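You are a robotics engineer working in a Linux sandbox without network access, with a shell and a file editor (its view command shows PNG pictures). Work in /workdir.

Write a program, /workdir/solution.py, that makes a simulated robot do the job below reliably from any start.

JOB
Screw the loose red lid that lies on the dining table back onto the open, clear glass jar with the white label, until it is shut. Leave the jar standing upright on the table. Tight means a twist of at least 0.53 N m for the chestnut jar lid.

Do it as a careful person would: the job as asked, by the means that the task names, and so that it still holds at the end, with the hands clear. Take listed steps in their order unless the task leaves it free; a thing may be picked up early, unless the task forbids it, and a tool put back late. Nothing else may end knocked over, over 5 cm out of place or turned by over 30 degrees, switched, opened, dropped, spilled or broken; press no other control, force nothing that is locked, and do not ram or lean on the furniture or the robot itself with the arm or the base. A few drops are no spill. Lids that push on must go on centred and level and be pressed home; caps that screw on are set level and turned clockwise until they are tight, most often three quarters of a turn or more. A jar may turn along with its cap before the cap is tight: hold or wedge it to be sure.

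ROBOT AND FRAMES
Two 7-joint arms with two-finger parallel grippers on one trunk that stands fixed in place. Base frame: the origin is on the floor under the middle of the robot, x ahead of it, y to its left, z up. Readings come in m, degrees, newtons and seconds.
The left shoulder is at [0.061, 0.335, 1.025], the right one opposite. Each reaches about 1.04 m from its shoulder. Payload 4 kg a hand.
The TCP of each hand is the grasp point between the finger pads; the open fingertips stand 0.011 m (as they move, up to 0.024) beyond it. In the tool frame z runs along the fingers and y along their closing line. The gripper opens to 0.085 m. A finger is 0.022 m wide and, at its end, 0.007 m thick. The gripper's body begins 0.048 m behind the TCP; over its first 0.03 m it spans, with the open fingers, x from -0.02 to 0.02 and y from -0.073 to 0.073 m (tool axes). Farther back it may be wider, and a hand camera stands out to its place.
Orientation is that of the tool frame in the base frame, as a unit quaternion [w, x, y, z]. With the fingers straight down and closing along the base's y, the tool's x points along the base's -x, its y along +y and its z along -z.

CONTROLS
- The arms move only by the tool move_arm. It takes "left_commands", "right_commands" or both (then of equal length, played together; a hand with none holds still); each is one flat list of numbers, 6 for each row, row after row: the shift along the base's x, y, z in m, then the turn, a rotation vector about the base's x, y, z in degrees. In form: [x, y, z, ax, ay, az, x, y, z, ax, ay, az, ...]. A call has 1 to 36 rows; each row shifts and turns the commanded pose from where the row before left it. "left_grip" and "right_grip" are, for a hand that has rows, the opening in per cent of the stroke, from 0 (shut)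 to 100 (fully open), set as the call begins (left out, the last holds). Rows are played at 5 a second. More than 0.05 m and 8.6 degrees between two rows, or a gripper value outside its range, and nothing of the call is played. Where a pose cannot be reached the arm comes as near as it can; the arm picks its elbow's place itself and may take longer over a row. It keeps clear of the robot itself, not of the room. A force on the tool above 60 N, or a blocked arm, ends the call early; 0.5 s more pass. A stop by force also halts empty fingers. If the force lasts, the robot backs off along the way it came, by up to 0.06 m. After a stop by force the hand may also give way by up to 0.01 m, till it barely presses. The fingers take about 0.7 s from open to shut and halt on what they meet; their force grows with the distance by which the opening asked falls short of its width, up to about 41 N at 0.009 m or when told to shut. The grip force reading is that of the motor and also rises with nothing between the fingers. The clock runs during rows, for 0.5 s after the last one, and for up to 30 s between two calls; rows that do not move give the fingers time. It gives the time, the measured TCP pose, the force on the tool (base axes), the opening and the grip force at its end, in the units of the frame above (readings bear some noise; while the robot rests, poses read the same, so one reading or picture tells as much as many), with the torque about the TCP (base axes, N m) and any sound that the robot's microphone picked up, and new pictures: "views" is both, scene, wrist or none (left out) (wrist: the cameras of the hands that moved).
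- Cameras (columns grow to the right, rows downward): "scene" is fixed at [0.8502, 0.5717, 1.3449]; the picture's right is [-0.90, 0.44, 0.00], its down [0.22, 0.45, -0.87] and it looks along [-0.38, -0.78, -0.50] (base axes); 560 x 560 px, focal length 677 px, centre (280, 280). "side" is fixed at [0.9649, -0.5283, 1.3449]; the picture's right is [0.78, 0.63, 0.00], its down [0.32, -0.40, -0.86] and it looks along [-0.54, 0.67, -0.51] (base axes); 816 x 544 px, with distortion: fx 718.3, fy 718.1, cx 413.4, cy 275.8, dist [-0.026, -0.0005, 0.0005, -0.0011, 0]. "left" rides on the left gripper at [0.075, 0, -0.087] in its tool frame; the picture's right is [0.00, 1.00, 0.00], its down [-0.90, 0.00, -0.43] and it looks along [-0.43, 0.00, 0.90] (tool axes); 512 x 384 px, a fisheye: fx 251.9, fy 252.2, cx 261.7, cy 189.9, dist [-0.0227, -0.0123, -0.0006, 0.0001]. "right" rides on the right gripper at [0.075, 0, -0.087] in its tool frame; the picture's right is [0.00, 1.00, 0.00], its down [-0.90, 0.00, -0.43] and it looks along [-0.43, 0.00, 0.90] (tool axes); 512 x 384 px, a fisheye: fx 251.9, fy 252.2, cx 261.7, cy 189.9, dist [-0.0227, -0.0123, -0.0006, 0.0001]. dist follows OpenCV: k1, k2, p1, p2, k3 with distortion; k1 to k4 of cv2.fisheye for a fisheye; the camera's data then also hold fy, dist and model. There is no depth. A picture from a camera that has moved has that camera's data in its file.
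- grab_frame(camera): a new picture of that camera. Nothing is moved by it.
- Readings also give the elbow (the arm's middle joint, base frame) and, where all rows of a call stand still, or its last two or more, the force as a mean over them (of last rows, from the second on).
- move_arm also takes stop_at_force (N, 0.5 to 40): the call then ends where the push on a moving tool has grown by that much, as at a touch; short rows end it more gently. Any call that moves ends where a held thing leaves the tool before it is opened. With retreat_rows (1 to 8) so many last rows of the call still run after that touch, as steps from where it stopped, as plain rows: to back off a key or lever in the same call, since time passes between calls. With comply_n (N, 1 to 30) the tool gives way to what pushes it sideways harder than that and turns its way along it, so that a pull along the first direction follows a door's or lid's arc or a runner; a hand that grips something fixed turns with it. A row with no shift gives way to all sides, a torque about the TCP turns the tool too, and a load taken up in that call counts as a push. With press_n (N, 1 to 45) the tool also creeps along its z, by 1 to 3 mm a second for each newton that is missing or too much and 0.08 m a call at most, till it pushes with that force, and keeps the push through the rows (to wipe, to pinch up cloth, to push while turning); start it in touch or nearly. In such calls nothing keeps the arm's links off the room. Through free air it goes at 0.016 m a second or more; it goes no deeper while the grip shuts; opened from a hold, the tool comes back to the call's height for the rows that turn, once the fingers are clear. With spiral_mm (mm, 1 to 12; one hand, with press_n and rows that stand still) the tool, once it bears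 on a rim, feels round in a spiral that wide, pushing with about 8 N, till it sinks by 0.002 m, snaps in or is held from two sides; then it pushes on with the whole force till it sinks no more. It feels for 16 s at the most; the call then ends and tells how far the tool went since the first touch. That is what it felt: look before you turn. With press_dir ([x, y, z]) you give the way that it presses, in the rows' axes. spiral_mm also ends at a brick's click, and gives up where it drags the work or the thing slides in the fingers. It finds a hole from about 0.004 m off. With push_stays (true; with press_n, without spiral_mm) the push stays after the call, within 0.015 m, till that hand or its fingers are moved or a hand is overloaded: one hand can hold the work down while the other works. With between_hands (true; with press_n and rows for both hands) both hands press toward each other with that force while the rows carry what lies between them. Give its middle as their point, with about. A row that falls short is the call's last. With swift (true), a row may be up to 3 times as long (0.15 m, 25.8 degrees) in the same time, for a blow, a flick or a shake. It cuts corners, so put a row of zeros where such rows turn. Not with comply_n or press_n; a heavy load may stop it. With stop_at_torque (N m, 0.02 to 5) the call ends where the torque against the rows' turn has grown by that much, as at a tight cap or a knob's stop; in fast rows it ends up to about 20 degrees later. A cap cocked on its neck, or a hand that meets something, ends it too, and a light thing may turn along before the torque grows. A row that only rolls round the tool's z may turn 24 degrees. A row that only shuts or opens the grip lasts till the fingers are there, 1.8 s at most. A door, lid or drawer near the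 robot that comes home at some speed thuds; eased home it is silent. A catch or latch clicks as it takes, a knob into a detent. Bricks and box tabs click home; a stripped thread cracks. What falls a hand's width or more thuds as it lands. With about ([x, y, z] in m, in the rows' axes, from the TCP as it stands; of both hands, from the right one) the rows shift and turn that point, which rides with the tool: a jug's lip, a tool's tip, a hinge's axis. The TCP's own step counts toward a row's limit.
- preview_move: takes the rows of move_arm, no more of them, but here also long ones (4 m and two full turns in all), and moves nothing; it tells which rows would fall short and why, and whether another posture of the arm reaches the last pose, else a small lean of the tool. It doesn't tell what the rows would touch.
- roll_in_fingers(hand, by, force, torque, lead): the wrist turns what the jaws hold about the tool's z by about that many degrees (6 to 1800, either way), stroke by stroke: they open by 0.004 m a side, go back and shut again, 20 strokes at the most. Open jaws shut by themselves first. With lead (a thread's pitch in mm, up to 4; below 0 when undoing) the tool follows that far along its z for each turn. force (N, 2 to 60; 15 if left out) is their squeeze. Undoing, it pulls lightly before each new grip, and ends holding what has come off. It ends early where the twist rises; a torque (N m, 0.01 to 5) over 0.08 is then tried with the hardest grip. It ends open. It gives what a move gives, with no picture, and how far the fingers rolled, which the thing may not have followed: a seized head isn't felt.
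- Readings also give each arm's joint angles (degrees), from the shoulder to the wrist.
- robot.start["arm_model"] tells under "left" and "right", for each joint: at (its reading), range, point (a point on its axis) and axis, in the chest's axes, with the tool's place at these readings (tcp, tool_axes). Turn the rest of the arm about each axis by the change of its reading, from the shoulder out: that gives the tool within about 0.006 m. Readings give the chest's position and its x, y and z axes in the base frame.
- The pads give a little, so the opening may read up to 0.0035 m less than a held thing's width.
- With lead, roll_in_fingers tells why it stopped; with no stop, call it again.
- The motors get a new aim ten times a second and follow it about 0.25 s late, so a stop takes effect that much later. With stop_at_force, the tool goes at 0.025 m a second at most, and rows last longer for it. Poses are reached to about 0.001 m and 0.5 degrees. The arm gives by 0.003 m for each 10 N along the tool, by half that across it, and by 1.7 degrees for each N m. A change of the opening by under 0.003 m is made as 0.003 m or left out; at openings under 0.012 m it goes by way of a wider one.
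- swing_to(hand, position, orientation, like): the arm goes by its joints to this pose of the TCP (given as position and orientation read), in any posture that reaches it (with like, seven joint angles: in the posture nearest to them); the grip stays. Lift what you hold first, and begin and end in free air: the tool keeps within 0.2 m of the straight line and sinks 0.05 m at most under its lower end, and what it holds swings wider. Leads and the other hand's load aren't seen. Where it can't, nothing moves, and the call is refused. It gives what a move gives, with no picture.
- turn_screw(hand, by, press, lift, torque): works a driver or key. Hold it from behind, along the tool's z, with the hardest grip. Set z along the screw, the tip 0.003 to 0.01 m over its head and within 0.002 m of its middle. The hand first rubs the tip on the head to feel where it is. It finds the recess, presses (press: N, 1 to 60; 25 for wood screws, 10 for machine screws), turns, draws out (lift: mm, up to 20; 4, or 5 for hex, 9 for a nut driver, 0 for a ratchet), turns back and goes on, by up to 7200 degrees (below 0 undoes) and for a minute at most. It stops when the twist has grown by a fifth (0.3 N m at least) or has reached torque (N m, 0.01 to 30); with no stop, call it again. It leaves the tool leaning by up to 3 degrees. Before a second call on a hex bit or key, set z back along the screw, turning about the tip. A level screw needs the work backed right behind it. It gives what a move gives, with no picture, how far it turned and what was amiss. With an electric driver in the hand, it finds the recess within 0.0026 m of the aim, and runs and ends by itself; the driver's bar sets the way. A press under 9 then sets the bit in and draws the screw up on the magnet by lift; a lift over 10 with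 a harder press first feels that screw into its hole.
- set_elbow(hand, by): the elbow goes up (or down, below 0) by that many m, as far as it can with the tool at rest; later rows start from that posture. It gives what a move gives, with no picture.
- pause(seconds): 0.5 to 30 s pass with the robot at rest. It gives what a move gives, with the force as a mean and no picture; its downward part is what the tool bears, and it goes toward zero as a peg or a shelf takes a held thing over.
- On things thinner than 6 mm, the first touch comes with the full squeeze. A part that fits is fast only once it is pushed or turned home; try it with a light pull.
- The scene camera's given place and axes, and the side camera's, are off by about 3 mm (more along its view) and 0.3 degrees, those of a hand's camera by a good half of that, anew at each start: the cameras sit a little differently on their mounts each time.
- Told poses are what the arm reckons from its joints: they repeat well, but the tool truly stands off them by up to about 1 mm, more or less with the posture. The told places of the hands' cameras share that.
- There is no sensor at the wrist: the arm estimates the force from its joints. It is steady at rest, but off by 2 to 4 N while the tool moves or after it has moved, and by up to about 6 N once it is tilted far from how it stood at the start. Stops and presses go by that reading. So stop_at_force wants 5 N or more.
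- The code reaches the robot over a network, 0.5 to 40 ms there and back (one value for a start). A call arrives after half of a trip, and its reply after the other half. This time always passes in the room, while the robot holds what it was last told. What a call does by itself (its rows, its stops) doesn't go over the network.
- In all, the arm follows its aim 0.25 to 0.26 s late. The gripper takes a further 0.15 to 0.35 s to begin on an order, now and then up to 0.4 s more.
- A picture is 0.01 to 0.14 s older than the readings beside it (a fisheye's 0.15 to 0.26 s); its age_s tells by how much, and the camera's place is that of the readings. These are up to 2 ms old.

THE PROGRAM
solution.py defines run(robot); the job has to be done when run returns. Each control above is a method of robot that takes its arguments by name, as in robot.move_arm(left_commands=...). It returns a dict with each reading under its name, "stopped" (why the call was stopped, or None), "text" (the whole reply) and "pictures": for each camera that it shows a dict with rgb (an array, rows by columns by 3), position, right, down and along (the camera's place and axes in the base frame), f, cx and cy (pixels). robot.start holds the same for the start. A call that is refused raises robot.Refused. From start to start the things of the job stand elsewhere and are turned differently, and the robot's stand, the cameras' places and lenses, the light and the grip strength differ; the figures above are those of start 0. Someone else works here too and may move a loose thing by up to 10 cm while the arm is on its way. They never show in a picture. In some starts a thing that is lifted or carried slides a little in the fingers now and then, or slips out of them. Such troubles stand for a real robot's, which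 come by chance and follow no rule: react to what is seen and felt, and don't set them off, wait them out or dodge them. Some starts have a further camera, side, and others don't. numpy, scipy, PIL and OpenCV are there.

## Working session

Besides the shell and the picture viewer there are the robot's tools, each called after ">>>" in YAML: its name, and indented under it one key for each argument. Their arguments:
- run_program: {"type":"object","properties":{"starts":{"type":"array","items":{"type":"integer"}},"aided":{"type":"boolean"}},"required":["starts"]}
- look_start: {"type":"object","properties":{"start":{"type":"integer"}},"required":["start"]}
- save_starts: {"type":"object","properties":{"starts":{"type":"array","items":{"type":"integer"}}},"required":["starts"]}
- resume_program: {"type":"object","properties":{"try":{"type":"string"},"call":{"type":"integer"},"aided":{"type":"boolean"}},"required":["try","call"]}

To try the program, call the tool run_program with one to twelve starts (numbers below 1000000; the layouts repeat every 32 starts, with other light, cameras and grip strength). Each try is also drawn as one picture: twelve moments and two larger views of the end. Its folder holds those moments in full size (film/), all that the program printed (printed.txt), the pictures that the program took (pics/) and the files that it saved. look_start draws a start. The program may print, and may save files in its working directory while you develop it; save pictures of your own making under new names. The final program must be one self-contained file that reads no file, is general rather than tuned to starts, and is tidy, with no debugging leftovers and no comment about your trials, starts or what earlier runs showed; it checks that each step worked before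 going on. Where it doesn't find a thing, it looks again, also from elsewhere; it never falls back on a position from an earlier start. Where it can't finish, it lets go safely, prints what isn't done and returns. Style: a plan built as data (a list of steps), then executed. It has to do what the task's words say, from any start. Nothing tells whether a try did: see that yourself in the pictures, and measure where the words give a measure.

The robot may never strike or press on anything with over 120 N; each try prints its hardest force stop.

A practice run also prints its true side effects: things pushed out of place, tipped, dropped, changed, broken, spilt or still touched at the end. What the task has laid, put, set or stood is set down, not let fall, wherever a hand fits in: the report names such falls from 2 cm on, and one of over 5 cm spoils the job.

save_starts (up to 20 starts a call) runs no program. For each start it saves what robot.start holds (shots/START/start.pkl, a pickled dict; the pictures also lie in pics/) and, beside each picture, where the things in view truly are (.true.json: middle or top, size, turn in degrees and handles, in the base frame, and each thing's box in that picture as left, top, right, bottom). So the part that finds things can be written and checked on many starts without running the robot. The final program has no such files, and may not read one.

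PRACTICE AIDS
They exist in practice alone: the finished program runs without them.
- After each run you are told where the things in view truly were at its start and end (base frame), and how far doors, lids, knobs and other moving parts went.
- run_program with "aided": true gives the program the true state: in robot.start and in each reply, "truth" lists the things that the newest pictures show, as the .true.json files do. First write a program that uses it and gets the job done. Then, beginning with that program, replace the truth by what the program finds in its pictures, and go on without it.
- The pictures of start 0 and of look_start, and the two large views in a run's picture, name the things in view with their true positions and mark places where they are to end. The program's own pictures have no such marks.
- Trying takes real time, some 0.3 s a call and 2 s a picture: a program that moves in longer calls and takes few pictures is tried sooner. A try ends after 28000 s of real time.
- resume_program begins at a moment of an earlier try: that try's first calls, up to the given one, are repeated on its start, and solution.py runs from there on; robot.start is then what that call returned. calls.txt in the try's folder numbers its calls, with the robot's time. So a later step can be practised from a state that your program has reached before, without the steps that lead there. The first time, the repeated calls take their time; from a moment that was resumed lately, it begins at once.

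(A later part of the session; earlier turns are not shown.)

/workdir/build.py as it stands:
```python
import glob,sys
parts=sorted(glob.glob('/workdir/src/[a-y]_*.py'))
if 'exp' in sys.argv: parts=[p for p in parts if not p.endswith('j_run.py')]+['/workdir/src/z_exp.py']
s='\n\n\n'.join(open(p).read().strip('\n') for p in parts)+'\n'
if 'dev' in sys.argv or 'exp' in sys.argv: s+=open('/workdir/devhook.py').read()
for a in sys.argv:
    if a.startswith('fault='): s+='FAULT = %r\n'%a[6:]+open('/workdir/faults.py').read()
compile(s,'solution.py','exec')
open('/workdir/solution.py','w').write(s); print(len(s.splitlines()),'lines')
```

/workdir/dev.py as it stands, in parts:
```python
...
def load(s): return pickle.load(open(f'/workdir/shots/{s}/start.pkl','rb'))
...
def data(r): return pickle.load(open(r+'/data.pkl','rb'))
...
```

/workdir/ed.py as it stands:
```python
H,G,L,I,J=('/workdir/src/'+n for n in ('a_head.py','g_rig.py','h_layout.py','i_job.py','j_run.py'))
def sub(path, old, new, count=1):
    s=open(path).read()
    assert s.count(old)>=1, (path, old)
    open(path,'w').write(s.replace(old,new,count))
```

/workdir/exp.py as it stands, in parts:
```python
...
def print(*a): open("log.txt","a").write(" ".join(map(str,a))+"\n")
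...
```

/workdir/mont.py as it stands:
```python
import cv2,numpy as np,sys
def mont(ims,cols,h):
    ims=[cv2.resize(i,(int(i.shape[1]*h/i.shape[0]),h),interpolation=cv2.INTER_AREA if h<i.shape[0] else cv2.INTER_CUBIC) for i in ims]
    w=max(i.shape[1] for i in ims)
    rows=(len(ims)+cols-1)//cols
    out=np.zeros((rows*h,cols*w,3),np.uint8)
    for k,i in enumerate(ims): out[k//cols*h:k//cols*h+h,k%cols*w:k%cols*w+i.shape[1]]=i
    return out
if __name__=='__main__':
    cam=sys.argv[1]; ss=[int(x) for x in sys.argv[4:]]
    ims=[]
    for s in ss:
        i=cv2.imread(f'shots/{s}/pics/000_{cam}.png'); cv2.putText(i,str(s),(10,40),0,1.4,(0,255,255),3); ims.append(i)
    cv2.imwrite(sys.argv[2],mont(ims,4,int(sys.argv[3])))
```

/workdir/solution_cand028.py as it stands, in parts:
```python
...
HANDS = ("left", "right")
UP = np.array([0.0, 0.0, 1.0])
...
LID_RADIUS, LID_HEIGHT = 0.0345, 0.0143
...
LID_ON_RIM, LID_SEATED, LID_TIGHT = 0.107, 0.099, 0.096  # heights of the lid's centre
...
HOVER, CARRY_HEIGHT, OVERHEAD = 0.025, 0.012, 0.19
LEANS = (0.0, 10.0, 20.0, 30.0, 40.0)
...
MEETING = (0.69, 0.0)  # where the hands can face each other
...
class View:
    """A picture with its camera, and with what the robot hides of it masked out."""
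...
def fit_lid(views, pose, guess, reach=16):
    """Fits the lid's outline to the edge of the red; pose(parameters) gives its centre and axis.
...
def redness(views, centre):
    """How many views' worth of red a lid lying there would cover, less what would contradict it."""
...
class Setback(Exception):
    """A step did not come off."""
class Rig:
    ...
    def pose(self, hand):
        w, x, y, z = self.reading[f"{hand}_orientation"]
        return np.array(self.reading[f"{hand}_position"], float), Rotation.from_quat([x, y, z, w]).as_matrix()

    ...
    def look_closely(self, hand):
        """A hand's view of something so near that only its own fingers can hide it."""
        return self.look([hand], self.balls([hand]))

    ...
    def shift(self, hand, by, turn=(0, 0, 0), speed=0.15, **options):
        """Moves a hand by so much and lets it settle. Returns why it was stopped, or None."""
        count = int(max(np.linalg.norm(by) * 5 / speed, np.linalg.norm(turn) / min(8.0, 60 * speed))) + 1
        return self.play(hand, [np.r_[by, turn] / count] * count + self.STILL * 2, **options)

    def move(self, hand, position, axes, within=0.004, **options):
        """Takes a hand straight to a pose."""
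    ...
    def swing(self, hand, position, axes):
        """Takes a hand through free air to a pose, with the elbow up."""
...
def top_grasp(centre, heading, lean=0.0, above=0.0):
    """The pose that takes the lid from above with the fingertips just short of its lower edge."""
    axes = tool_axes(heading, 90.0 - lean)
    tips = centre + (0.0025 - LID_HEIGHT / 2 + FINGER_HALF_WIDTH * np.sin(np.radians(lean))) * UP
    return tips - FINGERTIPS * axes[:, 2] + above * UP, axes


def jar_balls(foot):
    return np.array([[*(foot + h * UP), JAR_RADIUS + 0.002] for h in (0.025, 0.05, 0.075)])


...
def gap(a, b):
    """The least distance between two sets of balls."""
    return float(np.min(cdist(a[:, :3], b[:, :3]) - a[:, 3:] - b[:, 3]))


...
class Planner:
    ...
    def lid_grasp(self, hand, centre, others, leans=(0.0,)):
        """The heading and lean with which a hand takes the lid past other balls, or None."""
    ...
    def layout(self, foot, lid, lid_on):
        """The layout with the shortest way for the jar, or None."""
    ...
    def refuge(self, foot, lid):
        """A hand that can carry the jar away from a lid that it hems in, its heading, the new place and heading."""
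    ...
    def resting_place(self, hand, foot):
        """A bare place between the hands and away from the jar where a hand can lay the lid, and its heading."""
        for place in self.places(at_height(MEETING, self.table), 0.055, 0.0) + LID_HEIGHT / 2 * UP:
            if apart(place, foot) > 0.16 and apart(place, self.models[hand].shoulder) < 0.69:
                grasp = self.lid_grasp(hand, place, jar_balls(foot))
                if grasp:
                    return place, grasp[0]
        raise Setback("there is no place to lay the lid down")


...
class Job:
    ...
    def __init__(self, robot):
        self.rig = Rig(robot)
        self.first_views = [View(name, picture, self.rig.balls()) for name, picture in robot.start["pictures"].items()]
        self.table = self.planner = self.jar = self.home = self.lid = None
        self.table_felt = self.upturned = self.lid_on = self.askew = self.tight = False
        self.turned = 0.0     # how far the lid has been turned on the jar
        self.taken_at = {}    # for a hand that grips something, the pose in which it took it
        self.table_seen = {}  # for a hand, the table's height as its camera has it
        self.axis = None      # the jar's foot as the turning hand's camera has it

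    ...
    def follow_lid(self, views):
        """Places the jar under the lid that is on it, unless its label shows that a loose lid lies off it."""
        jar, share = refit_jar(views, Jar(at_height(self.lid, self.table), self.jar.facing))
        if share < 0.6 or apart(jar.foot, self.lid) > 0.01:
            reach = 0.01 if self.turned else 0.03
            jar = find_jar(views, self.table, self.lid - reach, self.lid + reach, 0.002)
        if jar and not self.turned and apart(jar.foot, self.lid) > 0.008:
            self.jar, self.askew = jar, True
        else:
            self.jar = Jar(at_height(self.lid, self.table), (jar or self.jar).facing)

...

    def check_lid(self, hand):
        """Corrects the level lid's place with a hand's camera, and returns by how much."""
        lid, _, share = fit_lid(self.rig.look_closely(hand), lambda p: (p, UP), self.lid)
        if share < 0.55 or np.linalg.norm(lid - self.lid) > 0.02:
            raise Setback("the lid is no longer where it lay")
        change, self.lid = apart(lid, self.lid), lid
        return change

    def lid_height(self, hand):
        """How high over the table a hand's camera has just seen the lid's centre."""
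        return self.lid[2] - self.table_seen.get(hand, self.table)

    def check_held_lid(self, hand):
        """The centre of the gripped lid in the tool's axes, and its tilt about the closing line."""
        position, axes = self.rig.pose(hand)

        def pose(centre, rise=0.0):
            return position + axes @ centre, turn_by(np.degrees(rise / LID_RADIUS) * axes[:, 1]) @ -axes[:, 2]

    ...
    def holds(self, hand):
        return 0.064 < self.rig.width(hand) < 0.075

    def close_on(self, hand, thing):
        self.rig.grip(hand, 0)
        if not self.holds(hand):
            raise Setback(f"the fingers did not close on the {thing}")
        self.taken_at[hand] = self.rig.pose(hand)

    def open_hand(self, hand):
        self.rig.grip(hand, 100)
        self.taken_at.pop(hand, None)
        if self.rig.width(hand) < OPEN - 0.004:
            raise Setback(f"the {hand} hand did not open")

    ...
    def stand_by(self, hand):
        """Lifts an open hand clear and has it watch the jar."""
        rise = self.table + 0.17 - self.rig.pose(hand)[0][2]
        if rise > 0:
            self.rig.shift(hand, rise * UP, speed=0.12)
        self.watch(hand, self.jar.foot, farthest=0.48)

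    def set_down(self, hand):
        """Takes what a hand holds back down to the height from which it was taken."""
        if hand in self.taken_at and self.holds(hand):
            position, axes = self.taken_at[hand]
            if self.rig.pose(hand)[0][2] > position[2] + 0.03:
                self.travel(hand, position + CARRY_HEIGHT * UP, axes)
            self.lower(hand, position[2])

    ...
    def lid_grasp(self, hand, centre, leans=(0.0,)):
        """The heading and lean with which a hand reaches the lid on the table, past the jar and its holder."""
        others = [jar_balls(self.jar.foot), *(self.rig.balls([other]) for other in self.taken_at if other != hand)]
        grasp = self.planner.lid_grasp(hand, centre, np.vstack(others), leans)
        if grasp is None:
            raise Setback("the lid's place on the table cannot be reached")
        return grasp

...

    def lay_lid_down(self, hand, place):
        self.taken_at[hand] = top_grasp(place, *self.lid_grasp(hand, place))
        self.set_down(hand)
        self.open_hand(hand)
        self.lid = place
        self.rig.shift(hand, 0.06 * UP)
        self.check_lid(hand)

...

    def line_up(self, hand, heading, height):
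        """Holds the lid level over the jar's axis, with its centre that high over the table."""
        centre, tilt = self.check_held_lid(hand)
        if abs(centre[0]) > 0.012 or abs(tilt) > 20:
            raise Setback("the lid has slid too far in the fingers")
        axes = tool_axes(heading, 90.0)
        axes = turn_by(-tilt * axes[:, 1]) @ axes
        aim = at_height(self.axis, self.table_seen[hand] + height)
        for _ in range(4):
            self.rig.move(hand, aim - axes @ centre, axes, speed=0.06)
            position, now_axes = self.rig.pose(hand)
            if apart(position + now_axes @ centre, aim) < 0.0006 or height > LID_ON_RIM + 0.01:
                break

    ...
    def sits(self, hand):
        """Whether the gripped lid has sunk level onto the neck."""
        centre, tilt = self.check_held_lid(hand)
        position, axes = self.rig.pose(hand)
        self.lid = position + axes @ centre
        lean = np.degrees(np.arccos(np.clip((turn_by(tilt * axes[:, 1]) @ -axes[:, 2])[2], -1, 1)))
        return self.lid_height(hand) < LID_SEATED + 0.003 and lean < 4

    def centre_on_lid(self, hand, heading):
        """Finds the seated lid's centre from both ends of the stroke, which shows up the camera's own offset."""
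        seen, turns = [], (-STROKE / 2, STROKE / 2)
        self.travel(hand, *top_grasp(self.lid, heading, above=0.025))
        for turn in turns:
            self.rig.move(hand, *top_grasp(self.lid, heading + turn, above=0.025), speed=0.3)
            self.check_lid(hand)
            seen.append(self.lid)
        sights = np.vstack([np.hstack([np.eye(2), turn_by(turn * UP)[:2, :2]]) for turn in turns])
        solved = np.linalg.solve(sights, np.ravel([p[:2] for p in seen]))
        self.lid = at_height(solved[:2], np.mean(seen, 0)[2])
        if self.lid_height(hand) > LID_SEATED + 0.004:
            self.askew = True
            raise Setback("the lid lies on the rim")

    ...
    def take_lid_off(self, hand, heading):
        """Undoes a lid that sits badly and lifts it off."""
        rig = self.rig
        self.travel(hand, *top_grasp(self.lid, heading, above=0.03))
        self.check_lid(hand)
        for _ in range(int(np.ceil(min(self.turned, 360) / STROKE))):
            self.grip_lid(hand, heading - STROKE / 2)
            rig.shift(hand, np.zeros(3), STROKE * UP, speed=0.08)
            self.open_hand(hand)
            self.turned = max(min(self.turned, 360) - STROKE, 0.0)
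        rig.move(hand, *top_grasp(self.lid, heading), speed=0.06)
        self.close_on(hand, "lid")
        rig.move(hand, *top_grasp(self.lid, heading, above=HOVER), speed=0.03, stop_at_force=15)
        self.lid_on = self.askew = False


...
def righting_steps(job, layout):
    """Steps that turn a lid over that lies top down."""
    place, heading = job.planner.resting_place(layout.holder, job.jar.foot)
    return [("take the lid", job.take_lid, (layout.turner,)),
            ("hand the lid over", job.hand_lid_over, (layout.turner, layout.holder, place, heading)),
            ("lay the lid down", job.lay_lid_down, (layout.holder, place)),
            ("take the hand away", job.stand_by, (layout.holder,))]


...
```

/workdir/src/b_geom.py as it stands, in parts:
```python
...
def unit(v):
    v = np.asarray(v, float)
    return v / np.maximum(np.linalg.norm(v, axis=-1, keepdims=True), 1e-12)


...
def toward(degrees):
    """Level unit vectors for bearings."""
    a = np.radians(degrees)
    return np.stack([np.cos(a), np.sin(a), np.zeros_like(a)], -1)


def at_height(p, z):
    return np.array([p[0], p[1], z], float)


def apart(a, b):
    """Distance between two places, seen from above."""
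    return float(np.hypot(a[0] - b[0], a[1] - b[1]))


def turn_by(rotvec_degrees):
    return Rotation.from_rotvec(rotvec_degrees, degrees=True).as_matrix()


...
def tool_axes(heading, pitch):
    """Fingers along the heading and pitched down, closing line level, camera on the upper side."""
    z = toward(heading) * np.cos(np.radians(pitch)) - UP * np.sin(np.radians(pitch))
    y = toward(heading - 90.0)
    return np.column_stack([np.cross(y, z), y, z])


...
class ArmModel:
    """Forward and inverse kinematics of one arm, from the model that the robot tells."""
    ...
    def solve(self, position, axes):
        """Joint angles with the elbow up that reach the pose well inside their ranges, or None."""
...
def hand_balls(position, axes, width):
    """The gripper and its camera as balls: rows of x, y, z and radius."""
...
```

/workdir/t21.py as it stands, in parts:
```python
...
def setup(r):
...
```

```bash
cd /workdir; f=runs/031_start11/log.txt; grep -B7 "^  #.*left the tool" $f | grep -v "grab_" | cut -c1-330 | sed 's/F\[.*\] w/w/; s/jar \[[^|]*|//; s/STOP stopped in \(row [0-9]*\).*measured one/STOP \1/'; grep -c "left the tool" runs/0*_start11/log.txt; tail -3 runs/030_start9/log.txt | cut -c150-330;  tail -3 runs/030_start14/log.txt | cut -c150-330; tail -3 runs/030_start27/log.txt | cut -c150-330
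```

```text
= check_lid 0.00022479742563797354 jar [ 0.4921 -0.5281  0.7498] -41 lid [ 0.5642 -0.6198  0.7585] axis 
  #139 t186.7 move_   d[  0.5  -0.  -31.5  -0.   -0.1  -0.1] n6 r p[ 0.5643 -0.6199  0.7695] hd-44.4 pt90.1 rl0.0 w0.0852    jar lid [0.564, -0.619, 0.757] y-133 t180
  #140 t188.4 move_ {'right_grip': 0}  d[0. 0. 0. 0. 0. 0.] n1 r p[ 0.5643 -0.6201  0.7698] hd-44.4 pt90.0 rl0.1 w0.0705    jar lid [0.564, -0.619, 0.757] y-133 t180
> hand_lid_over right left [ 0.64   -0.005   0.7567] -30.4522742317696
  #141 t190.7 move_   d[  0.   0. 200.   0.   0.   0.] n9 r p[ 0.5645 -0.6193  0.9696] hd-44.4 pt90.1 rl0.0 w0.0705    jar lid [0.564, -0.618, 0.957] y-133 t180
  #142 t195.3 move_   d[ 125.5  519.3   40.2   42.3 -100.6  100.4] n21 r p[ 0.6818 -0.1344  1.0072] hd83.6 pt2.8 rl-6.4 w0.0000 STOP row 18   jar lid [0.75, -0.04
--
= check_lid 0.00033832735253172433 jar [ 0.4921 -0.5281  0.7498] -41 lid [ 0.7493 -0.0483  0.7607] axis 
  #163 t225.0 move_   d[ -0.4  -0.3 -36.   -0.1  -0.3   0. ] n6 r p[ 0.7438 -0.0476  0.7718] hd-7.3 pt70.0 rl-0.0 w0.0852    jar lid [0.748, -0.048, 0.757] y155 t180
  #164 t226.9 move_ {'right_grip': 0}  d[0. 0. 0. 0. 0. 0.] n1 r p[ 0.7437 -0.0475  0.7718] hd-7.3 pt70.0 rl-0.0 w0.0705    jar lid [0.748, -0.047, 0.758] y155 t179
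> carry right lid [-0.1843 -0.3917 -0.0038]
  #165 t228.0 move_   d[ 0.  0. 12.  0.  0.  0.] n3 r p[ 0.7437 -0.0474  0.7835] hd-7.3 pt70.0 rl-0.0 w0.0705    jar lid [0.748, -0.047, 0.769] y155 t179
  #166 t233.6 move_   d[-184.3 -391.8    0.3    0.     0.     0. ] n30 r p[ 0.573  -0.4092  0.7834] hd-7.2 pt69.9 rl0.0 w0.0504 STOP row 26   jar lid [0.598, -0.3
--
  #200 t284.1 move_   d[  -0. -100.    0.    0.    0.    0.] n6 r p[ 0.6895 -0.1003  1.0098] hd90.1 pt0.1 rl0.2 w0.0848    jar lid [0.689, 0.011, 1.006] y176 t88
> stand_by right
  #201 t290.4 swing   r p[ 0.4433 -0.5068  1.0099] hd-24.0 pt61.7 rl-0.2 w0.0848 q[-26.   1.  -0. 120.  -2.  30.   3.]    jar lid [0.689, 0.011, 1.006] y176 t88
  #202 t291.6 move_   d[ 0.3 -0.  -0.1 -0.2 -0.  -0.1] n3 r p[ 0.4434 -0.5068  1.0101] hd-24.1 pt61.5 rl0.3 w0.0848    jar lid [0.689, 0.011, 1.006] y176 t88
  #203 t297.1 move_   d[-48.2 -21.5 -66.1  29.7 110.2 110. ] n22 l p[ 0.6397 -0.0061  0.9398] hd-30.5 pt90.1 rl-0.1 w0.0699    jar lid [0.639, -0.005, 0.936] y-87 t1
> lay_lid_down left [ 0.64   -0.005   0.7567]
> set_down left
  #204 t298.6 move_   d[   0.3    1.1 -159.1   -0.1   -0.1    0. ] n8 l p[ 0.6399 -0.0059  0.8524] hd-30.5 pt89.9 rl-0.1 w0.0000 STOP row 4   jar lid [0.638, -0
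runs/012_start11/log.txt:0
runs/016_start11/log.txt:0
runs/031_start11/log.txt:8

   1.]   jar [0.688, 0.057, 0.8] y99 t0 | jar lid [0.693, 0.062, 0.851] y-44 t13
52   jar [0.688, 0.057, 0.8] y99 t0 | jar lid [0.693, 0.062, 0.851] y-44 t13
0851   jar [0.685, 0.056, 0.8] y178 t0 | jar lid [0.689, 0.061, 0.851] y-86 t13
  -4.]   jar [0.685, 0.056, 0.8] y178 t0 | jar lid [0.689, 0.061, 0.851] y-86 t13
0851   jar [0.685, 0.056, 0.8] y178 t0 | jar lid [0.689, 0.061, 0.851] y-86 t13
0853   jar [0.682, 0.054, 0.8] y56 t0 | jar lid [0.682, 0.06, 0.852] y92 t13
.  -7.]   jar [0.682, 0.054, 0.8] y56 t0 | jar lid [0.682, 0.06, 0.852] y92 t13
.0853   jar [0.682, 0.054, 0.8] y56 t0 | jar lid [0.682, 0.06, 0.852] y92 t13
```

```bash
cd /workdir; python3 - <<'E'
from ed import *
s=open(I).read()
a=s.index('    def check_lid'); b=s.index('    def lid_height')
s=s[:a]+'''    def check_lid(self, hand):
        """Corrects the lid's place with a hand's camera, and returns by how much."""
        def tilted(p):
            return p[:3], unit([p[3], p[4], LID_RADIUS])

        views = self.rig.look_closely(hand)
        (lid, _, share), normal = fit_lid(views, lambda p: (p, UP), self.lid), UP
        if self.lid_on and not self.tight and (self.askew or share < 0.55):
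            found, _, share = fit_lid(views, tilted, [*self.lid, 0.0, 0.0])
            lid, normal = tilted(found)
        if share < 0.55 or np.linalg.norm(lid - self.lid) > 0.02:
            raise Setback("the lid is no longer where it lay")
        change, self.lid, self.lid_normal = apart(lid, self.lid), lid, normal
        self.askew = self.askew or tilt_of(normal) > 7
        return change

'''+s[b:]
open(I,'w').write(s)
sub(I,'''        self.turned = 0.0     # how far''','''        self.lid_normal = UP
        self.turned = 0.0     # how far''')
sub(I,'''        if jar and not self.turned and apart(jar.foot, self.lid) > 0.008:''','''        if jar and not self.turned and (self.askew or apart(jar.foot, self.lid) > 0.008):''')
sub(I,'''        lean = np.degrees(np.arccos(np.clip((turn_by(tilt * axes[:, 1]) @ -axes[:, 2])[2], -1, 1)))
        return self.lid_height(hand) < LID_SEATED + 0.003 and lean < 4''','''        return self.lid_height(hand) < LID_SEATED + 0.003 and tilt_of(turn_by(tilt * axes[:, 1]) @ -axes[:, 2]) < 4''')
sub(I,'''        if self.lid_height(hand) > LID_SEATED + 0.004:
            self.askew = True''','''        if self.askew or self.lid_height(hand) > LID_SEATED + 0.004:
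            self.askew = True''')
sub(I,'''        rig.move(hand, *top_grasp(self.lid, heading), speed=0.06)
        self.close_on(hand, "lid")
        rig.move(hand, *top_grasp(self.lid, heading, above=HOVER), speed=0.03, stop_at_force=15)
''','''        offset, axes = top_grasp(np.zeros(3), heading)
        roll = turn_by(np.degrees(np.arcsin(self.lid_normal @ axes[:, 1])) * axes[:, 0])
        if self.rig.pose(hand)[0][2] > self.lid[2] + HOVER:
            rig.move(hand, self.lid + roll @ (offset + HOVER * UP), roll @ axes)
        rig.move(hand, self.lid + roll @ offset, roll @ axes, speed=0.06)
        self.close_on(hand, "lid")
        rig.move(hand, self.lid + offset + HOVER * UP, roll @ axes, speed=0.03, stop_at_force=15)
''')
sub('/workdir/src/b_geom.py','''def turn_by(''','''def tilt_of(normal):
    return float(np.degrees(np.arccos(np.clip(normal[2], -1, 1))))


def turn_by(''')
# leaning hand-over
sub(L,'''        """A bare place between the hands and away from the jar where a hand can lay the lid, and its heading."""
        for place in self.places(at_height(MEETING, self.table), 0.055, 0.0) + LID_HEIGHT / 2 * UP:
            if apart(place, foot) > 0.16 and apart(place, self.models[hand].shoulder) < 0.69:
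                grasp = self.lid_grasp(hand, place, jar_balls(foot))
                if grasp:
                    return place, grasp[0]
''','''        """A bare place between the hands and away from the jar where a hand can lay the lid, and its grasp."""
        places = self.places(at_height(MEETING, self.table), 0.055, 0.0) + LID_HEIGHT / 2 * UP
        for place in [p for p in places if apart(p, foot) > 0.16][:150:3]:
            grasp = self.lid_grasp(hand, place, jar_balls(foot), LEANS[:4])
            if grasp:
                return place, grasp
''')
s=open(I).read()
a=s.index('    def lay_lid_down'); b=s.index('    def line_up')
s=s[:a]+'''    def lay_lid_down(self, hand, place, grasp=None):
        self.taken_at[hand] = top_grasp(place, *grasp or self.lid_grasp(hand, place))
        self.set_down(hand)
        self.open_hand(hand)
        self.lid = place
        self.rig.shift(hand, 0.06 * UP)
        self.check_lid(hand)

    def hand_lid_over(self, giver, taker, place, grasp):
        """Holds the upturned lid out to the other hand, which takes it by its top and brings it over a place."""
        rig = self.rig
        if not self.upturned:
            raise Setback("the lid lies top up after all")
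        meeting, giving = at_height(MEETING, self.table + 0.26), tool_axes(-90.0 if giver == "left" else 90.0, 0.0)
        onward, ahead = giving[:, 2], toward(0.0)
        on_edge = np.column_stack([ahead, np.cross(onward, ahead), onward])
        offset, taking = (on_edge @ part for part in top_grasp(np.zeros(3), 0.0, grasp[1], above=-0.006))
        rig.shift(giver, 0.2 * UP)
        rig.move(giver, meeting - 0.1 * onward, giving)
        rig.swing(taker, meeting + offset - 0.07 * taking[:, 2], taking)
        rig.move(giver, meeting, giving)
        views = rig.look_closely(giver) + rig.look_closely(taker)
        centre, _, share = fit_lid(views, lambda p: (p, onward), meeting + 0.012 * onward, 24)
        if share < 0.55 or not self.holds(giver):
            raise Setback("the lid is not in the fingers as it should be")
        rig.move(taker, centre + offset, taking, speed=0.04, within=0.002)
        self.close_on(taker, "lid")
        self.taken_at[taker], self.upturned = top_grasp(place, *grasp), False
        self.open_hand(giver)
        rig.shift(giver, -0.1 * onward)
        self.stand_by(giver)
        position, axes = self.taken_at[taker]
        rig.move(taker, at_height(position, self.table + OVERHEAD), axes, within=0.01)

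'''+s[b:]
open(I,'w').write(s)
sub(J,'''    place, heading = job.planner.resting_place''','''    place, grasp = job.planner.resting_place''')
sub(J,'''(layout.turner, layout.holder, place, heading))''','''(layout.turner, layout.holder, place, grasp))''')
sub(J,'''job.lay_lid_down, (layout.holder, place))''','''job.lay_lid_down, (layout.holder, place, grasp))''')
E
cat > t25.py <<'E'
exec(open('t21.py').read().split("def one")[0])
st=load(0); M={h:ArmModel(st,h) for h in HANDS}
for giver,taker in (HANDS,HANDS[::-1]):
    meeting, giving = at_height(MEETING, 1.01), tool_axes(-90.0 if giver == "left" else 90.0, 0.0)
    onward, ahead = giving[:, 2], toward(0.0)
    on_edge = np.column_stack([ahead, np.cross(onward, ahead), onward])
    for lean in LEANS[:4]:
        offset, taking = (on_edge @ part for part in top_grasp(np.zeros(3), 0.0, lean, above=-0.006))
        print(taker,lean,np.linalg.det(taking).round(2),offset,[M[taker].solve(meeting+offset-b*taking[:,2],taking) is not None and M[taker].solve(meeting+offset-b*taking[:,2],taking).round() for b in (0,0.07)], gap(hand_balls(meeting,giving,0.085),hand_balls(meeting+0.012*onward+offset,taking,0.085)))
for r in sorted(glob.glob('runs/019_*')+glob.glob('runs/020_*')+glob.glob('runs/031_*')):
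    P,foot,lid=setup(r); L=P.layout(foot,lid,False)
    try:
        p,g=P.resting_place(L.holder,L.spot); L2=P.layout(L.spot,p,False)
        print(r[5:],L.holder,L.spot[:2],p[:2],np.round(g),L2 and (L2.holder,round(apart(L2.spot,L.spot),2),round(apart(L2.lid_spot,p),2)) or ('refuge',P.refuge(L.spot,p)[2]))
    except Setback as e: print(r,e)
E
python3 t25.py
```

```text
right 0.0 1.0 [-0.    -0.006  0.   ] [array([  -2.,   65.,   -8.,   62.,   95.,  -85., -142.]), array([  -9.,   66.,   -8.,   62.,   99.,  -90., -143.])] 0.04323936613435365
right 10.0 1.0 [-0.0029 -0.0077  0.    ] [array([  -2.,   59.,   -7.,   78.,   85.,  -78., -132.]), array([  -9.,   58.,   -7.,   81.,   91.,  -83., -131.])] 0.04201260014337448
right 20.0 1.0 [-0.0057 -0.0088  0.    ] [array([  -0.,   55.,   -6.,   91.,   73.,  -74., -121.]), array([  -8.,   53.,   -6.,   96.,   79.,  -78., -119.])] 0.04091552692624764
right 30.0 1.0 [-0.0084 -0.0093  0.    ] [array([   3.,   51.,   -4.,  102.,   58.,  -72., -111.]), array([  -4.,   49.,   -5.,  109.,   64.,  -77., -108.])] 0.037420797461398154
left 0.0 1.0 [-0.     0.006  0.   ] [array([  -2.,   65.,   -8.,   62.,   95.,  -85., -142.]), array([  -9.,   66.,   -8.,   62.,   99.,  -90., -143.])] 0.043239366134353655
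left 10.0 1.0 [-0.0029  0.0077  0.    ] [array([  -2.,   59.,   -7.,   78.,   85.,  -78., -132.]), array([  -9.,   59.,   -7.,   81.,   91.,  -83., -131.])] 0.04201260014337448
left 20.0 1.0 [-0.0057  0.0088  0.    ] [array([  -0.,   55.,   -6.,   91.,   73.,  -74., -121.]), array([  -8.,   53.,   -6.,   96.,   79.,  -78., -119.])] 0.04091552692624765
left 30.0 1.0 [-0.0084  0.0093  0.    ] [array([   3.,   51.,   -4.,  102.,   58.,  -72., -111.]), array([  -4.,   49.,   -5.,  110.,   64.,  -77., -108.])] 0.037420797461398154
019_start10 right [0.685 0.055] [ 0.805 -0.065] [20. 20.] ('refuge', array([0.655, 0.07 , 0.75 ]))
019_start17 right [0.685 0.055] [ 0.805 -0.065] [20. 20.] ('refuge', array([0.625, 0.115, 0.75 ]))
019_start18 right [ 0.655 -0.005] [ 0.805 -0.065] [20. 20.] ('left', 0.0, 0.1)
019_start19 right [0.7 0.1] [ 0.82 -0.02] [22. 30.] ('refuge', array([0.76 , 0.175, 0.75 ]))
019_start2 right [0.685 0.055] [ 0.805 -0.065] [20. 20.] ('refuge', array([0.67 , 0.085, 0.75 ]))
019_start20 right [0.7 0.1] [ 0.82 -0.02] [23. 30.] ('refuge', array([0.685, 0.13 , 0.75 ]))
019_start22 right [0.7   0.085] [ 0.835 -0.005] [23. 30.] ('right', 0.0, 0.3)
019_start23 right [0.7   0.085] [ 0.835 -0.005] [23. 30.] ('refuge', array([0.67 , 0.115, 0.75 ]))
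020_start15 right [0.7 0.1] [ 0.82 -0.02] [23. 30.] ('refuge', array([0.655, 0.13 , 0.75 ]))
020_start19 right [0.7 0.1] [ 0.82 -0.02] [22. 30.] ('refuge', array([0.76 , 0.175, 0.75 ]))
020_start21 right [0.7   0.085] [ 0.835 -0.005] [23. 30.] ('refuge', array([0.655, 0.115, 0.75 ]))
020_start25 right [0.685 0.055] [ 0.805 -0.065] [20. 20.] ('refuge', array([0.64, 0.07, 0.75]))
020_start26 right [0.655 0.01 ] [ 0.805 -0.05 ] [21. 20.] ('left', 0.0, 0.1)
020_start27 right [0.685 0.055] [ 0.805 -0.065] [20. 20.] ('refuge', array([0.655, 0.07 , 0.75 ]))
020_start28 right [0.7 0.1] [ 0.82 -0.02] [22. 30.] ('refuge', array([0.67 , 0.145, 0.75 ]))
020_start29 right [0.7   0.085] [ 0.79 -0.05] [21. 20.] ('refuge', array([0.67 , 0.115, 0.75 ]))
020_start3 right [0.7 0.1] [ 0.82 -0.02] [22. 30.] ('refuge', array([0.64, 0.16, 0.75]))
020_start30 left [ 0.616 -0.35 ] [ 0.655 -0.005] [-30.   0.] ('left', 0.0, 0.2)
020_start31 right [0.685 0.055] [ 0.805 -0.065] [20. 20.] ('refuge', array([0.67 , 0.085, 0.75 ]))
020_start32 right [0.685 0.055] [ 0.805 -0.065] [20. 20.] ('refuge', array([0.67 , 0.085, 0.75 ]))
031_start0 right [0.685 0.055] [ 0.805 -0.065] [20. 20.] ('refuge', array([0.67 , 0.085, 0.75 ]))
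031_start11 left [ 0.492 -0.528] [ 0.64  -0.005] [-30.   0.] ('left', 0.0, 0.44)
031_start16 right [0.7 0.1] [ 0.82 -0.02] [23. 30.] ('refuge', array([0.67 , 0.145, 0.75 ]))
031_start21 right [0.7   0.085] [ 0.835 -0.005] [23. 30.] ('refuge', array([0.655, 0.115, 0.75 ]))
```

```bash
cd /workdir; python3 - <<'E'
from ed import *
sub(L,'''        """A bare place between the hands and away from the jar where a hand can lay the lid, and its grasp."""''','''        """A bare place where a hand can lay the lid and from where the work can go on, and the grasp there."""''')
sub(L,'''> 0.16][:150:3]:''','''> 0.15][:300:3]:''')
sub(L,'''            if grasp:
                return place, grasp''','''            if grasp and self.layout(foot, place, False):
                return place, grasp''')
E
time python3 t25.py | tail -24
```

```text
019_start10 right [0.685 0.055] [0.835 0.01 ] [24. 30.] ('right', 0.0, 0.2)
019_start17 right [0.685 0.055] [ 0.835 -0.035] [21. 30.] ('right', 0.0, 0.26)
019_start18 right [ 0.655 -0.005] [ 0.805 -0.005] [24. 20.] ('left', 0.0, 0.15)
019_start19 right [0.7 0.1] [0.58  0.205] [46. 10.] ('right', 0.0, 0.0)
019_start2 right [0.685 0.055] [ 0.82  -0.065] [20. 20.] ('right', 0.0, 0.29)
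019_start20 right [0.7 0.1] [ 0.835 -0.02 ] [22. 30.] ('right', 0.0, 0.36)
019_start22 right [0.7   0.085] [ 0.82  -0.005] [23. 30.] ('right', 0.0, 0.32)
019_start23 right [0.7   0.085] [0.85 0.04] [25. 30.] ('right', 0.0, 0.2)
020_start15 right [0.7 0.1] [0.835 0.025] [25. 30.] ('right', 0.0, 0.26)
020_start19 right [0.7 0.1] [0.55 0.22] [48. 10.] ('right', 0.0, 0.0)
020_start21 right [0.7   0.085] [0.85 0.04] [25. 30.] ('right', 0.0, 0.2)
020_start25 right [0.685 0.055] [0.835 0.025] [25. 30.] ('right', 0.0, 0.17)
020_start26 right [0.655 0.01 ] [ 0.805 -0.005] [24. 20.] ('left', 0.0, 0.14)
020_start27 right [0.685 0.055] [ 0.835 -0.065] [19. 30.] ('right', 0.0, 0.28)
020_start28 right [0.7 0.1] [0.85 0.04] [25. 30.] ('right', 0.0, 0.22)
020_start29 right [0.7   0.085] [0.85 0.01] [24. 30.] ('right', 0.0, 0.23)
020_start3 right [0.7 0.1] [0.595 0.22 ] [46. 20.] ('right', 0.0, 0.0)
020_start30 left [ 0.616 -0.35 ] [ 0.655 -0.005] [-30.   0.] ('left', 0.0, 0.2)
020_start31 right [0.685 0.055] [0.835 0.01 ] [24. 30.] ('right', 0.0, 0.2)
020_start32 right [0.685 0.055] [ 0.82  -0.065] [20. 20.] ('right', 0.0, 0.29)
031_start0 right [0.685 0.055] [ 0.82  -0.065] [20. 20.] ('right', 0.0, 0.29)
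031_start11 left [ 0.492 -0.528] [ 0.64  -0.005] [-30.   0.] ('left', 0.0, 0.44)
031_start16 right [0.7 0.1] [0.85 0.01] [24. 30.] ('right', 0.0, 0.26)
031_start21 right [0.7   0.085] [0.85 0.04] [25. 30.] ('right', 0.0, 0.2)
real	1m0.815s
user	1m0.705s
sys	0m0.240s
```

```bash
cd /workdir; python3 build.py dev fault=drop_at5
```

```text
1433 lines
```

>>> run_program:
  starts: [9,14,27]
  aided: true

```text
start 9: the program ran to its end; ended at 345 s after 237 calls; force stops 0; side effects: none; picture: runs/032_start9/film.png
truly, at the start (base frame, m): chestnut jar middle [0.962, -0.25, 0.8], turned 67.0 degrees; chestnut jar lid middle [0.707, 0.071, 0.757], turned -45.0 degrees
truly, at the end (base frame, m): chestnut jar middle [0.964, -0.249, 0.8], turned 72.0 degrees
truly, parts that move: cartridge lock lever slides from 0 (shut) to 24 (open) mm: 0 at the start, 0 to 0 on the way, 0 at the end; table stove knob turns from 0 (shut) to 140 (open) degrees: 0 at the start, 0 to 0 on the way, 0 at the end; cartridge cover turns from 0 (shut) to 110 (open) degrees: -0 at the start, -0 to -0 on the way, -0 at the end
Setback - set the lid on the jar: the lid is not in the fingers as it should be
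Setback - centre the hand on the lid: the lid lies on the rim
Done: the lid is tight and the jar stands in its place.

start 14: the program ran to its end; ended at 448 s after 418 calls; force stops 0; side effects: none; picture: runs/032_start14/film.png
truly, at the start (base frame, m): chestnut jar middle [0.738, -0.05, 0.8], turned 158.0 degrees; chestnut jar lid middle [0.672, 0.106, 0.757], turned -45.0 degrees
truly, at the end (base frame, m): chestnut jar middle [0.685, 0.057, 0.8], turned 168.0 degrees; chestnut jar lid middle [0.692, 0.068, 0.851], turned -87.0 degrees; cartridge lock lever middle [0.816, 0.289, 0.808], slid to 0.0 (shut 0.0, open 0.024)
truly, parts that move: cartridge lock lever slides from 0 (shut) to 24 (open) mm: 0 at the start, 0 to 0 on the way, 0 at the end; table stove knob turns from 0 (shut) to 140 (open) degrees: 0 at the start, 0 to 0 on the way, 0 at the end; cartridge cover turns from 0 (shut) to 110 (open) degrees: -0 at the start, -0 to -0 on the way, -0 at the end
Setback - set the lid on the jar: the lid is not in the fingers as it should be
Setback - look over the table: the lid and the jar were not both found
Setback - look over the table: the lid and the jar were not both found
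Setback - look over the table: the lid and the jar were not both found
Setback - look over the table: the lid and the jar were not both found
Setback - look over the table: the lid and the jar were not both found
Setback - look over the table: the lid and the jar were not both found
Setback - look over the table: the lid and the jar were not both found
Setback - look over the table: the lid and the jar were not both found
Setback - look over the table: the lid and the jar were not both found
Not done: the lid is not screwed tight.

start 27: the program ran to its end; ended at 350 s after 241 calls; force stops 0; side effects: none; picture: runs/032_start27/film.png
truly, at the start (base frame, m): chestnut jar middle [0.924, -0.088, 0.8], turned 40.0 degrees; chestnut jar lid middle [0.672, 0.106, 0.757], turned -45.0 degrees
truly, at the end (base frame, m): chestnut jar middle [0.93, -0.085, 0.8], turned 39.0 degrees; cartridge lock lever middle [0.816, 0.289, 0.808], slid to 0.0 (shut 0.0, open 0.024)
truly, parts that move: cartridge lock lever slides from 0 (shut) to 24 (open) mm: 0 at the start, 0 to 0 on the way, 0 at the end; table stove knob turns from 0 (shut) to 140 (open) degrees: 0 at the start, 0 to 0 on the way, 0 at the end; cartridge cover turns from 0 (shut) to 110 (open) degrees: -0 at the start, -0 to -0 on the way, -0 at the end
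Setback - set the lid on the jar: the lid is not in the fingers as it should be
Setback - centre the hand on the lid: the lid lies on the rim
Done: the lid is tight and the jar stands in its place.
```

```bash
cd /workdir; python3 build.py dev fault=drop_at35
```

```text
1433 lines
```

>>> run_program:
  starts: [16,21,19]
  aided: true

```text
start 16: the program ran to its end; ended at 460 s after 309 calls; force stops 0; side effects: none; picture: runs/033_start16/film.png
truly, at the start (base frame, m): chestnut jar middle [0.827, 0.036, 0.8], turned -115.0 degrees; chestnut jar lid middle [0.742, 0.106, 0.757], turned -45.0 degrees
truly, at the end (base frame, m): chestnut jar middle [0.864, -0.054, 0.8], turned -111.0 degrees; chestnut jar lid middle [0.864, -0.054, 0.846], turned -146.0 degrees
truly, parts that move: cartridge lock lever slides from 0 (shut) to 24 (open) mm: 0 at the start, 0 to 0 on the way, 0 at the end; table stove knob turns from 0 (shut) to 140 (open) degrees: 0 at the start, 0 to 0 on the way, 0 at the end; cartridge cover turns from 0 (shut) to 110 (open) degrees: -0 at the start, -0 to -0 on the way, -0 at the end
Setback - take the jar: the jar is no longer where it stood
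Setback - set the lid on the jar: the lid is not in the fingers as it should be
Setback - set the lid on the jar: the lid lies top down
Setback - hold the jar: the jar is no longer where it stood
Done: the lid is tight and the jar stands in its place.

start 21: the program ran to its end; ended at 499 s after 344 calls; force stops 0; side effects: none; picture: runs/033_start21/film.png
truly, at the start (base frame, m): chestnut jar middle [0.89, -0.159, 0.8], turned -150.0 degrees; chestnut jar lid middle [0.742, 0.106, 0.757], turned -45.0 degrees
truly, at the end (base frame, m): chestnut jar middle [0.889, -0.159, 0.8], turned -152.0 degrees; chestnut jar lid middle [0.889, -0.159, 0.846], turned -107.0 degrees
truly, parts that move: cartridge lock lever slides from 0 (shut) to 24 (open) mm: 0 at the start, 0 to 0 on the way, 0 at the end; table stove knob turns from 0 (shut) to 140 (open) degrees: 0 at the start, 0 to 0 on the way, 0 at the end; cartridge cover turns from 0 (shut) to 110 (open) degrees: -0 at the start, -0 to -0 on the way, -0 at the end
Setback - set the lid on the jar: the lid is not in the fingers as it should be
Setback - set the lid on the jar: the lid lies top down
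Setback - hold the jar: the jar is no longer where it stood
Done: the lid is tight and the jar stands in its place.

start 19: the program ran to its end; ended at 461 s after 302 calls; force stops 0; side effects: none; picture: runs/033_start19/film.png
truly, at the start (base frame, m): chestnut jar middle [0.933, -0.094, 0.8], turned 143.0 degrees
truly, at the end (base frame, m): chestnut jar middle [0.897, -0.021, 0.8], turned 134.0 degrees; chestnut jar lid middle [0.897, -0.021, 0.846], turned -18.0 degrees
truly, parts that move: cartridge lock lever slides from 0 (shut) to 24 (open) mm: 0 at the start, 0 to 0 on the way, 0 at the end; table stove knob turns from 0 (shut) to 140 (open) degrees: 0 at the start, 0 to 0 on the way, 0 at the end; cartridge cover turns from 0 (shut) to 110 (open) degrees: -0 at the start, -0 to -0 on the way, -0 at the end
Setback - take the jar: the jar is no longer where it stood
Setback - set the lid on the jar: the lid is not in the fingers as it should be
Setback - set the lid on the jar: the lid lies top down
Done: the lid is tight and the jar stands in its place.
```

```bash
cd /workdir; python3 build.py; python3 sm.py 032; python3 sm.py 033
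```

```text
1341 lines
14 tab0.7499 mv !!check_held_lid home d119mm 10°
27 tab0.7499 mv !!check_held_lid sits T 0.0996 off[0.0002 0.0003 0. c0.0997 0.09 0.17 0.21 1.33 h0.0966 t274.6 mv home d6mm -1°
9 tab0.7499 mv !!check_held_lid sits T 0.0991 off[-0.0006 -0.0008  c0.0996 0.33 -0.05 0.27 1.03 h0.0965 t264.6 mv home d2mm 4°
16 tab0.7500 !!check_jar mv !!check_held_lid sits T 0.1000 off[ 0.0008 -0.0003  c0.1001 0.03 0.10 -0.00 1.04 h0.0970 t268.1 mv home d3mm 3°
19 tab0.7497 !!check_jar mv !!check_held_lid sits T 0.1018 off[ 0.0003 -0.0007  c0.0998 -0.04 0.07 0.13 1.17 h0.0967 t274.1 mv home d2mm -9°
21 tab0.7493 mv !!check_held_lid mv !!check_jar sits T 0.0998 off[-0.0001 -0.0001  c0.1000 -0.07 0.02 0.15 1.13 h0.0971 t272.8 mv home d2mm -2°
```

```bash
cd /workdir; for r in 033_start16 033_start21; do f=runs/$r/log.txt; n=$(grep -n "!! check_jar" $f | tail -1 | cut -d: -f1); sed -n "$((n-14)),$((n))p" $f | cut -c1-250 | sed 's/F\[.*\] w/w/' | grep -v "^>" ; done; python3 - <<'E'
exec(open('dev.py').read())
D=[d for d in data('runs/032_start14') if d['tag']=='survey']
G=[d for d in D if d['n']>60][:4]; V=[View(d['cam'],d['pic'],d['balls']) for d in G]
t=G[0]['truth']['chestnut jar lid']; c=np.array(t['centre']); print(t['centre'],t['tilt'],redness(V,c))
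print(fit_lid(V,lambda p:(p,UP),c,12))
print(fit_lid(V,lambda p:(p[:3],unit([p[3],p[4],LID_RADIUS])),[*c,0,0],12))
E
```

```text
  #193 t292.6 grab_ {'camera': 'left'}    jar [0.663, 0.148, 0.8] y-48 t0 | jar lid [0.743, 0.267, 0.757] y157 t0
= check_lid 0.000774456914900123 jar [0.7    0.1004 0.75  ] 84 lid [0.7443 0.2647 0.7547] axis 
  #194 t294.4 move_   d[ 0.   0.  87.4  0.   0.   0. ] n6 l p[0.7365 0.2684 0.9194] hd-22.7 pt59.9 rl-0.0 w0.0848   jar [0.663, 0.148, 0.8] y-48 t0 | jar lid [0.743, 0.267, 0.757] y157 t0
  #195 t297.4 swing   l p[0.4515 0.1909 1.0102] hd-20.0 pt48.7 rl-0.1 w0.0848 q[ 11.  -4.  -7. 134.  -9.   9.  10.]   jar [0.663, 0.148, 0.8] y-48 t0 | jar lid [0.743, 0.267, 0.757] y157 t0
  #196 t298.6 move_   d[-0.2 -0.1 -0.2 -0.2 -0.   0. ] n3 l p[0.4514 0.1909 1.01  ] hd-20.1 pt48.8 rl-0.2 w0.0848   jar [0.663, 0.148, 0.8] y-48 t0 | jar lid [0.743, 0.267, 0.757] y157 t0
  #197 t300.5 move_   d[ 56.9 102.8 -69.5  -1.6   2.6   5.5] n7 r p[0.5863 0.0229 0.9405] hd34.0 pt35.1 rl0.2 w0.0848   jar [0.663, 0.148, 0.8] y-48 t0 | jar lid [0.743, 0.267, 0.757] y157 t0
  #198 t302.7 move_   d[  -0.3   -0.1 -119.2   14.3  -20.7    0.3] n7 r p[0.5859 0.0233 0.8217] hd34.3 pt10.2 rl-0.1 w0.0848   jar [0.663, 0.148, 0.8] y-48 t0 | jar lid [0.743, 0.267, 0.757] y157 t0
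  #199 t302.7 grab_ {'camera': 'right'}    jar [0.663, 0.148, 0.8] y-48 t0 | jar lid [0.743, 0.267, 0.757] y157 t0
  #200 t302.7 grab_ {'camera': 'scene'}    jar [0.663, 0.148, 0.8] y-48 t0 | jar lid [0.743, 0.267, 0.757] y157 t0
  #201 t302.7 grab_ {'camera': 'left'}    jar [0.663, 0.148, 0.8] y-48 t0 | jar lid [0.743, 0.267, 0.757] y157 t0
  #202 t302.7 grab_ {'camera': 'side'}    jar [0.663, 0.148, 0.8] y-48 t0 | jar lid [0.743, 0.267, 0.757] y157 t0
!! check_jar the jar is no longer where it stood
  #215 t320.4 grab_ {'camera': 'left'}    jar [0.635, 0.181, 0.8] y-93 t0 | jar lid [0.746, 0.235, 0.757] y-158 t0
= check_lid 0.004610660534804184 jar [0.6593 0.163  0.7493] 59 lid [0.7477 0.2387 0.7589] axis 
  #216 t322.2 move_   d[ 0.   0.  87.9  0.   0.   0. ] n6 l p[0.7383 0.2387 0.9198] hd-23.5 pt60.0 rl0.0 w0.0853   jar [0.635, 0.181, 0.8] y-93 t0 | jar lid [0.746, 0.235, 0.757] y-158 t0
  #217 t325.1 swing   l p[0.4645 0.2191 1.0097] hd-16.3 pt50.8 rl-0.2 w0.0853 q[  6.  -3.  -8. 131.  -8.  12.  10.]   jar [0.635, 0.181, 0.8] y-93 t0 | jar lid [0.746, 0.235, 0.757] y-158 t0
  #218 t326.2 move_   d[ 0.2 -0.1 -0.4 -0.2 -0.1  0.2] n3 l p[0.4645 0.219  1.0084] hd-15.8 pt50.3 rl0.1 w0.0853   jar [0.635, 0.181, 0.8] y-93 t0 | jar lid [0.746, 0.235, 0.757] y-158 t0
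  #219 t328.3 move_   d[ 44.6 140.5 -70.3  -1.5   2.3   9.1] n8 r p[0.553  0.0751 0.939 ] hd39.5 pt34.7 rl0.1 w0.0853   jar [0.635, 0.181, 0.8] y-93 t0 | jar lid [0.746, 0.235, 0.757] y-158 t0
  #220 t330.4 move_   d[   0.1   -0.1 -118.4   15.8  -18.9    0.2] n7 r p[0.5524 0.075  0.8207] hd40.1 pt10.3 rl0.1 w0.0853   jar [0.635, 0.181, 0.8] y-93 t0 | jar lid [0.746, 0.235, 0.757] y-158 t0
  #221 t330.4 grab_ {'camera': 'right'}    jar [0.635, 0.181, 0.8] y-93 t0 | jar lid [0.746, 0.235, 0.757] y-158 t0
  #222 t330.4 grab_ {'camera': 'scene'}    jar [0.635, 0.181, 0.8] y-93 t0 | jar lid [0.746, 0.235, 0.757] y-158 t0
  #223 t330.4 grab_ {'camera': 'left'}    jar [0.635, 0.181, 0.8] y-93 t0 | jar lid [0.746, 0.235, 0.757] y-158 t0
  #224 t330.4 grab_ {'camera': 'side'}    jar [0.635, 0.181, 0.8] y-93 t0 | jar lid [0.746, 0.235, 0.757] y-158 t0
!! check_jar the jar is no longer where it stood
[0.692, 0.068, 0.851] 19 3.9375
(array([0.6898, 0.0666, 0.852 ]), 141, np.float64(0.47635135135135137))
(array([0.6902, 0.0697, 0.8498, 0.0074, 0.0094]), 218, np.float64(0.7364864864864865))
```

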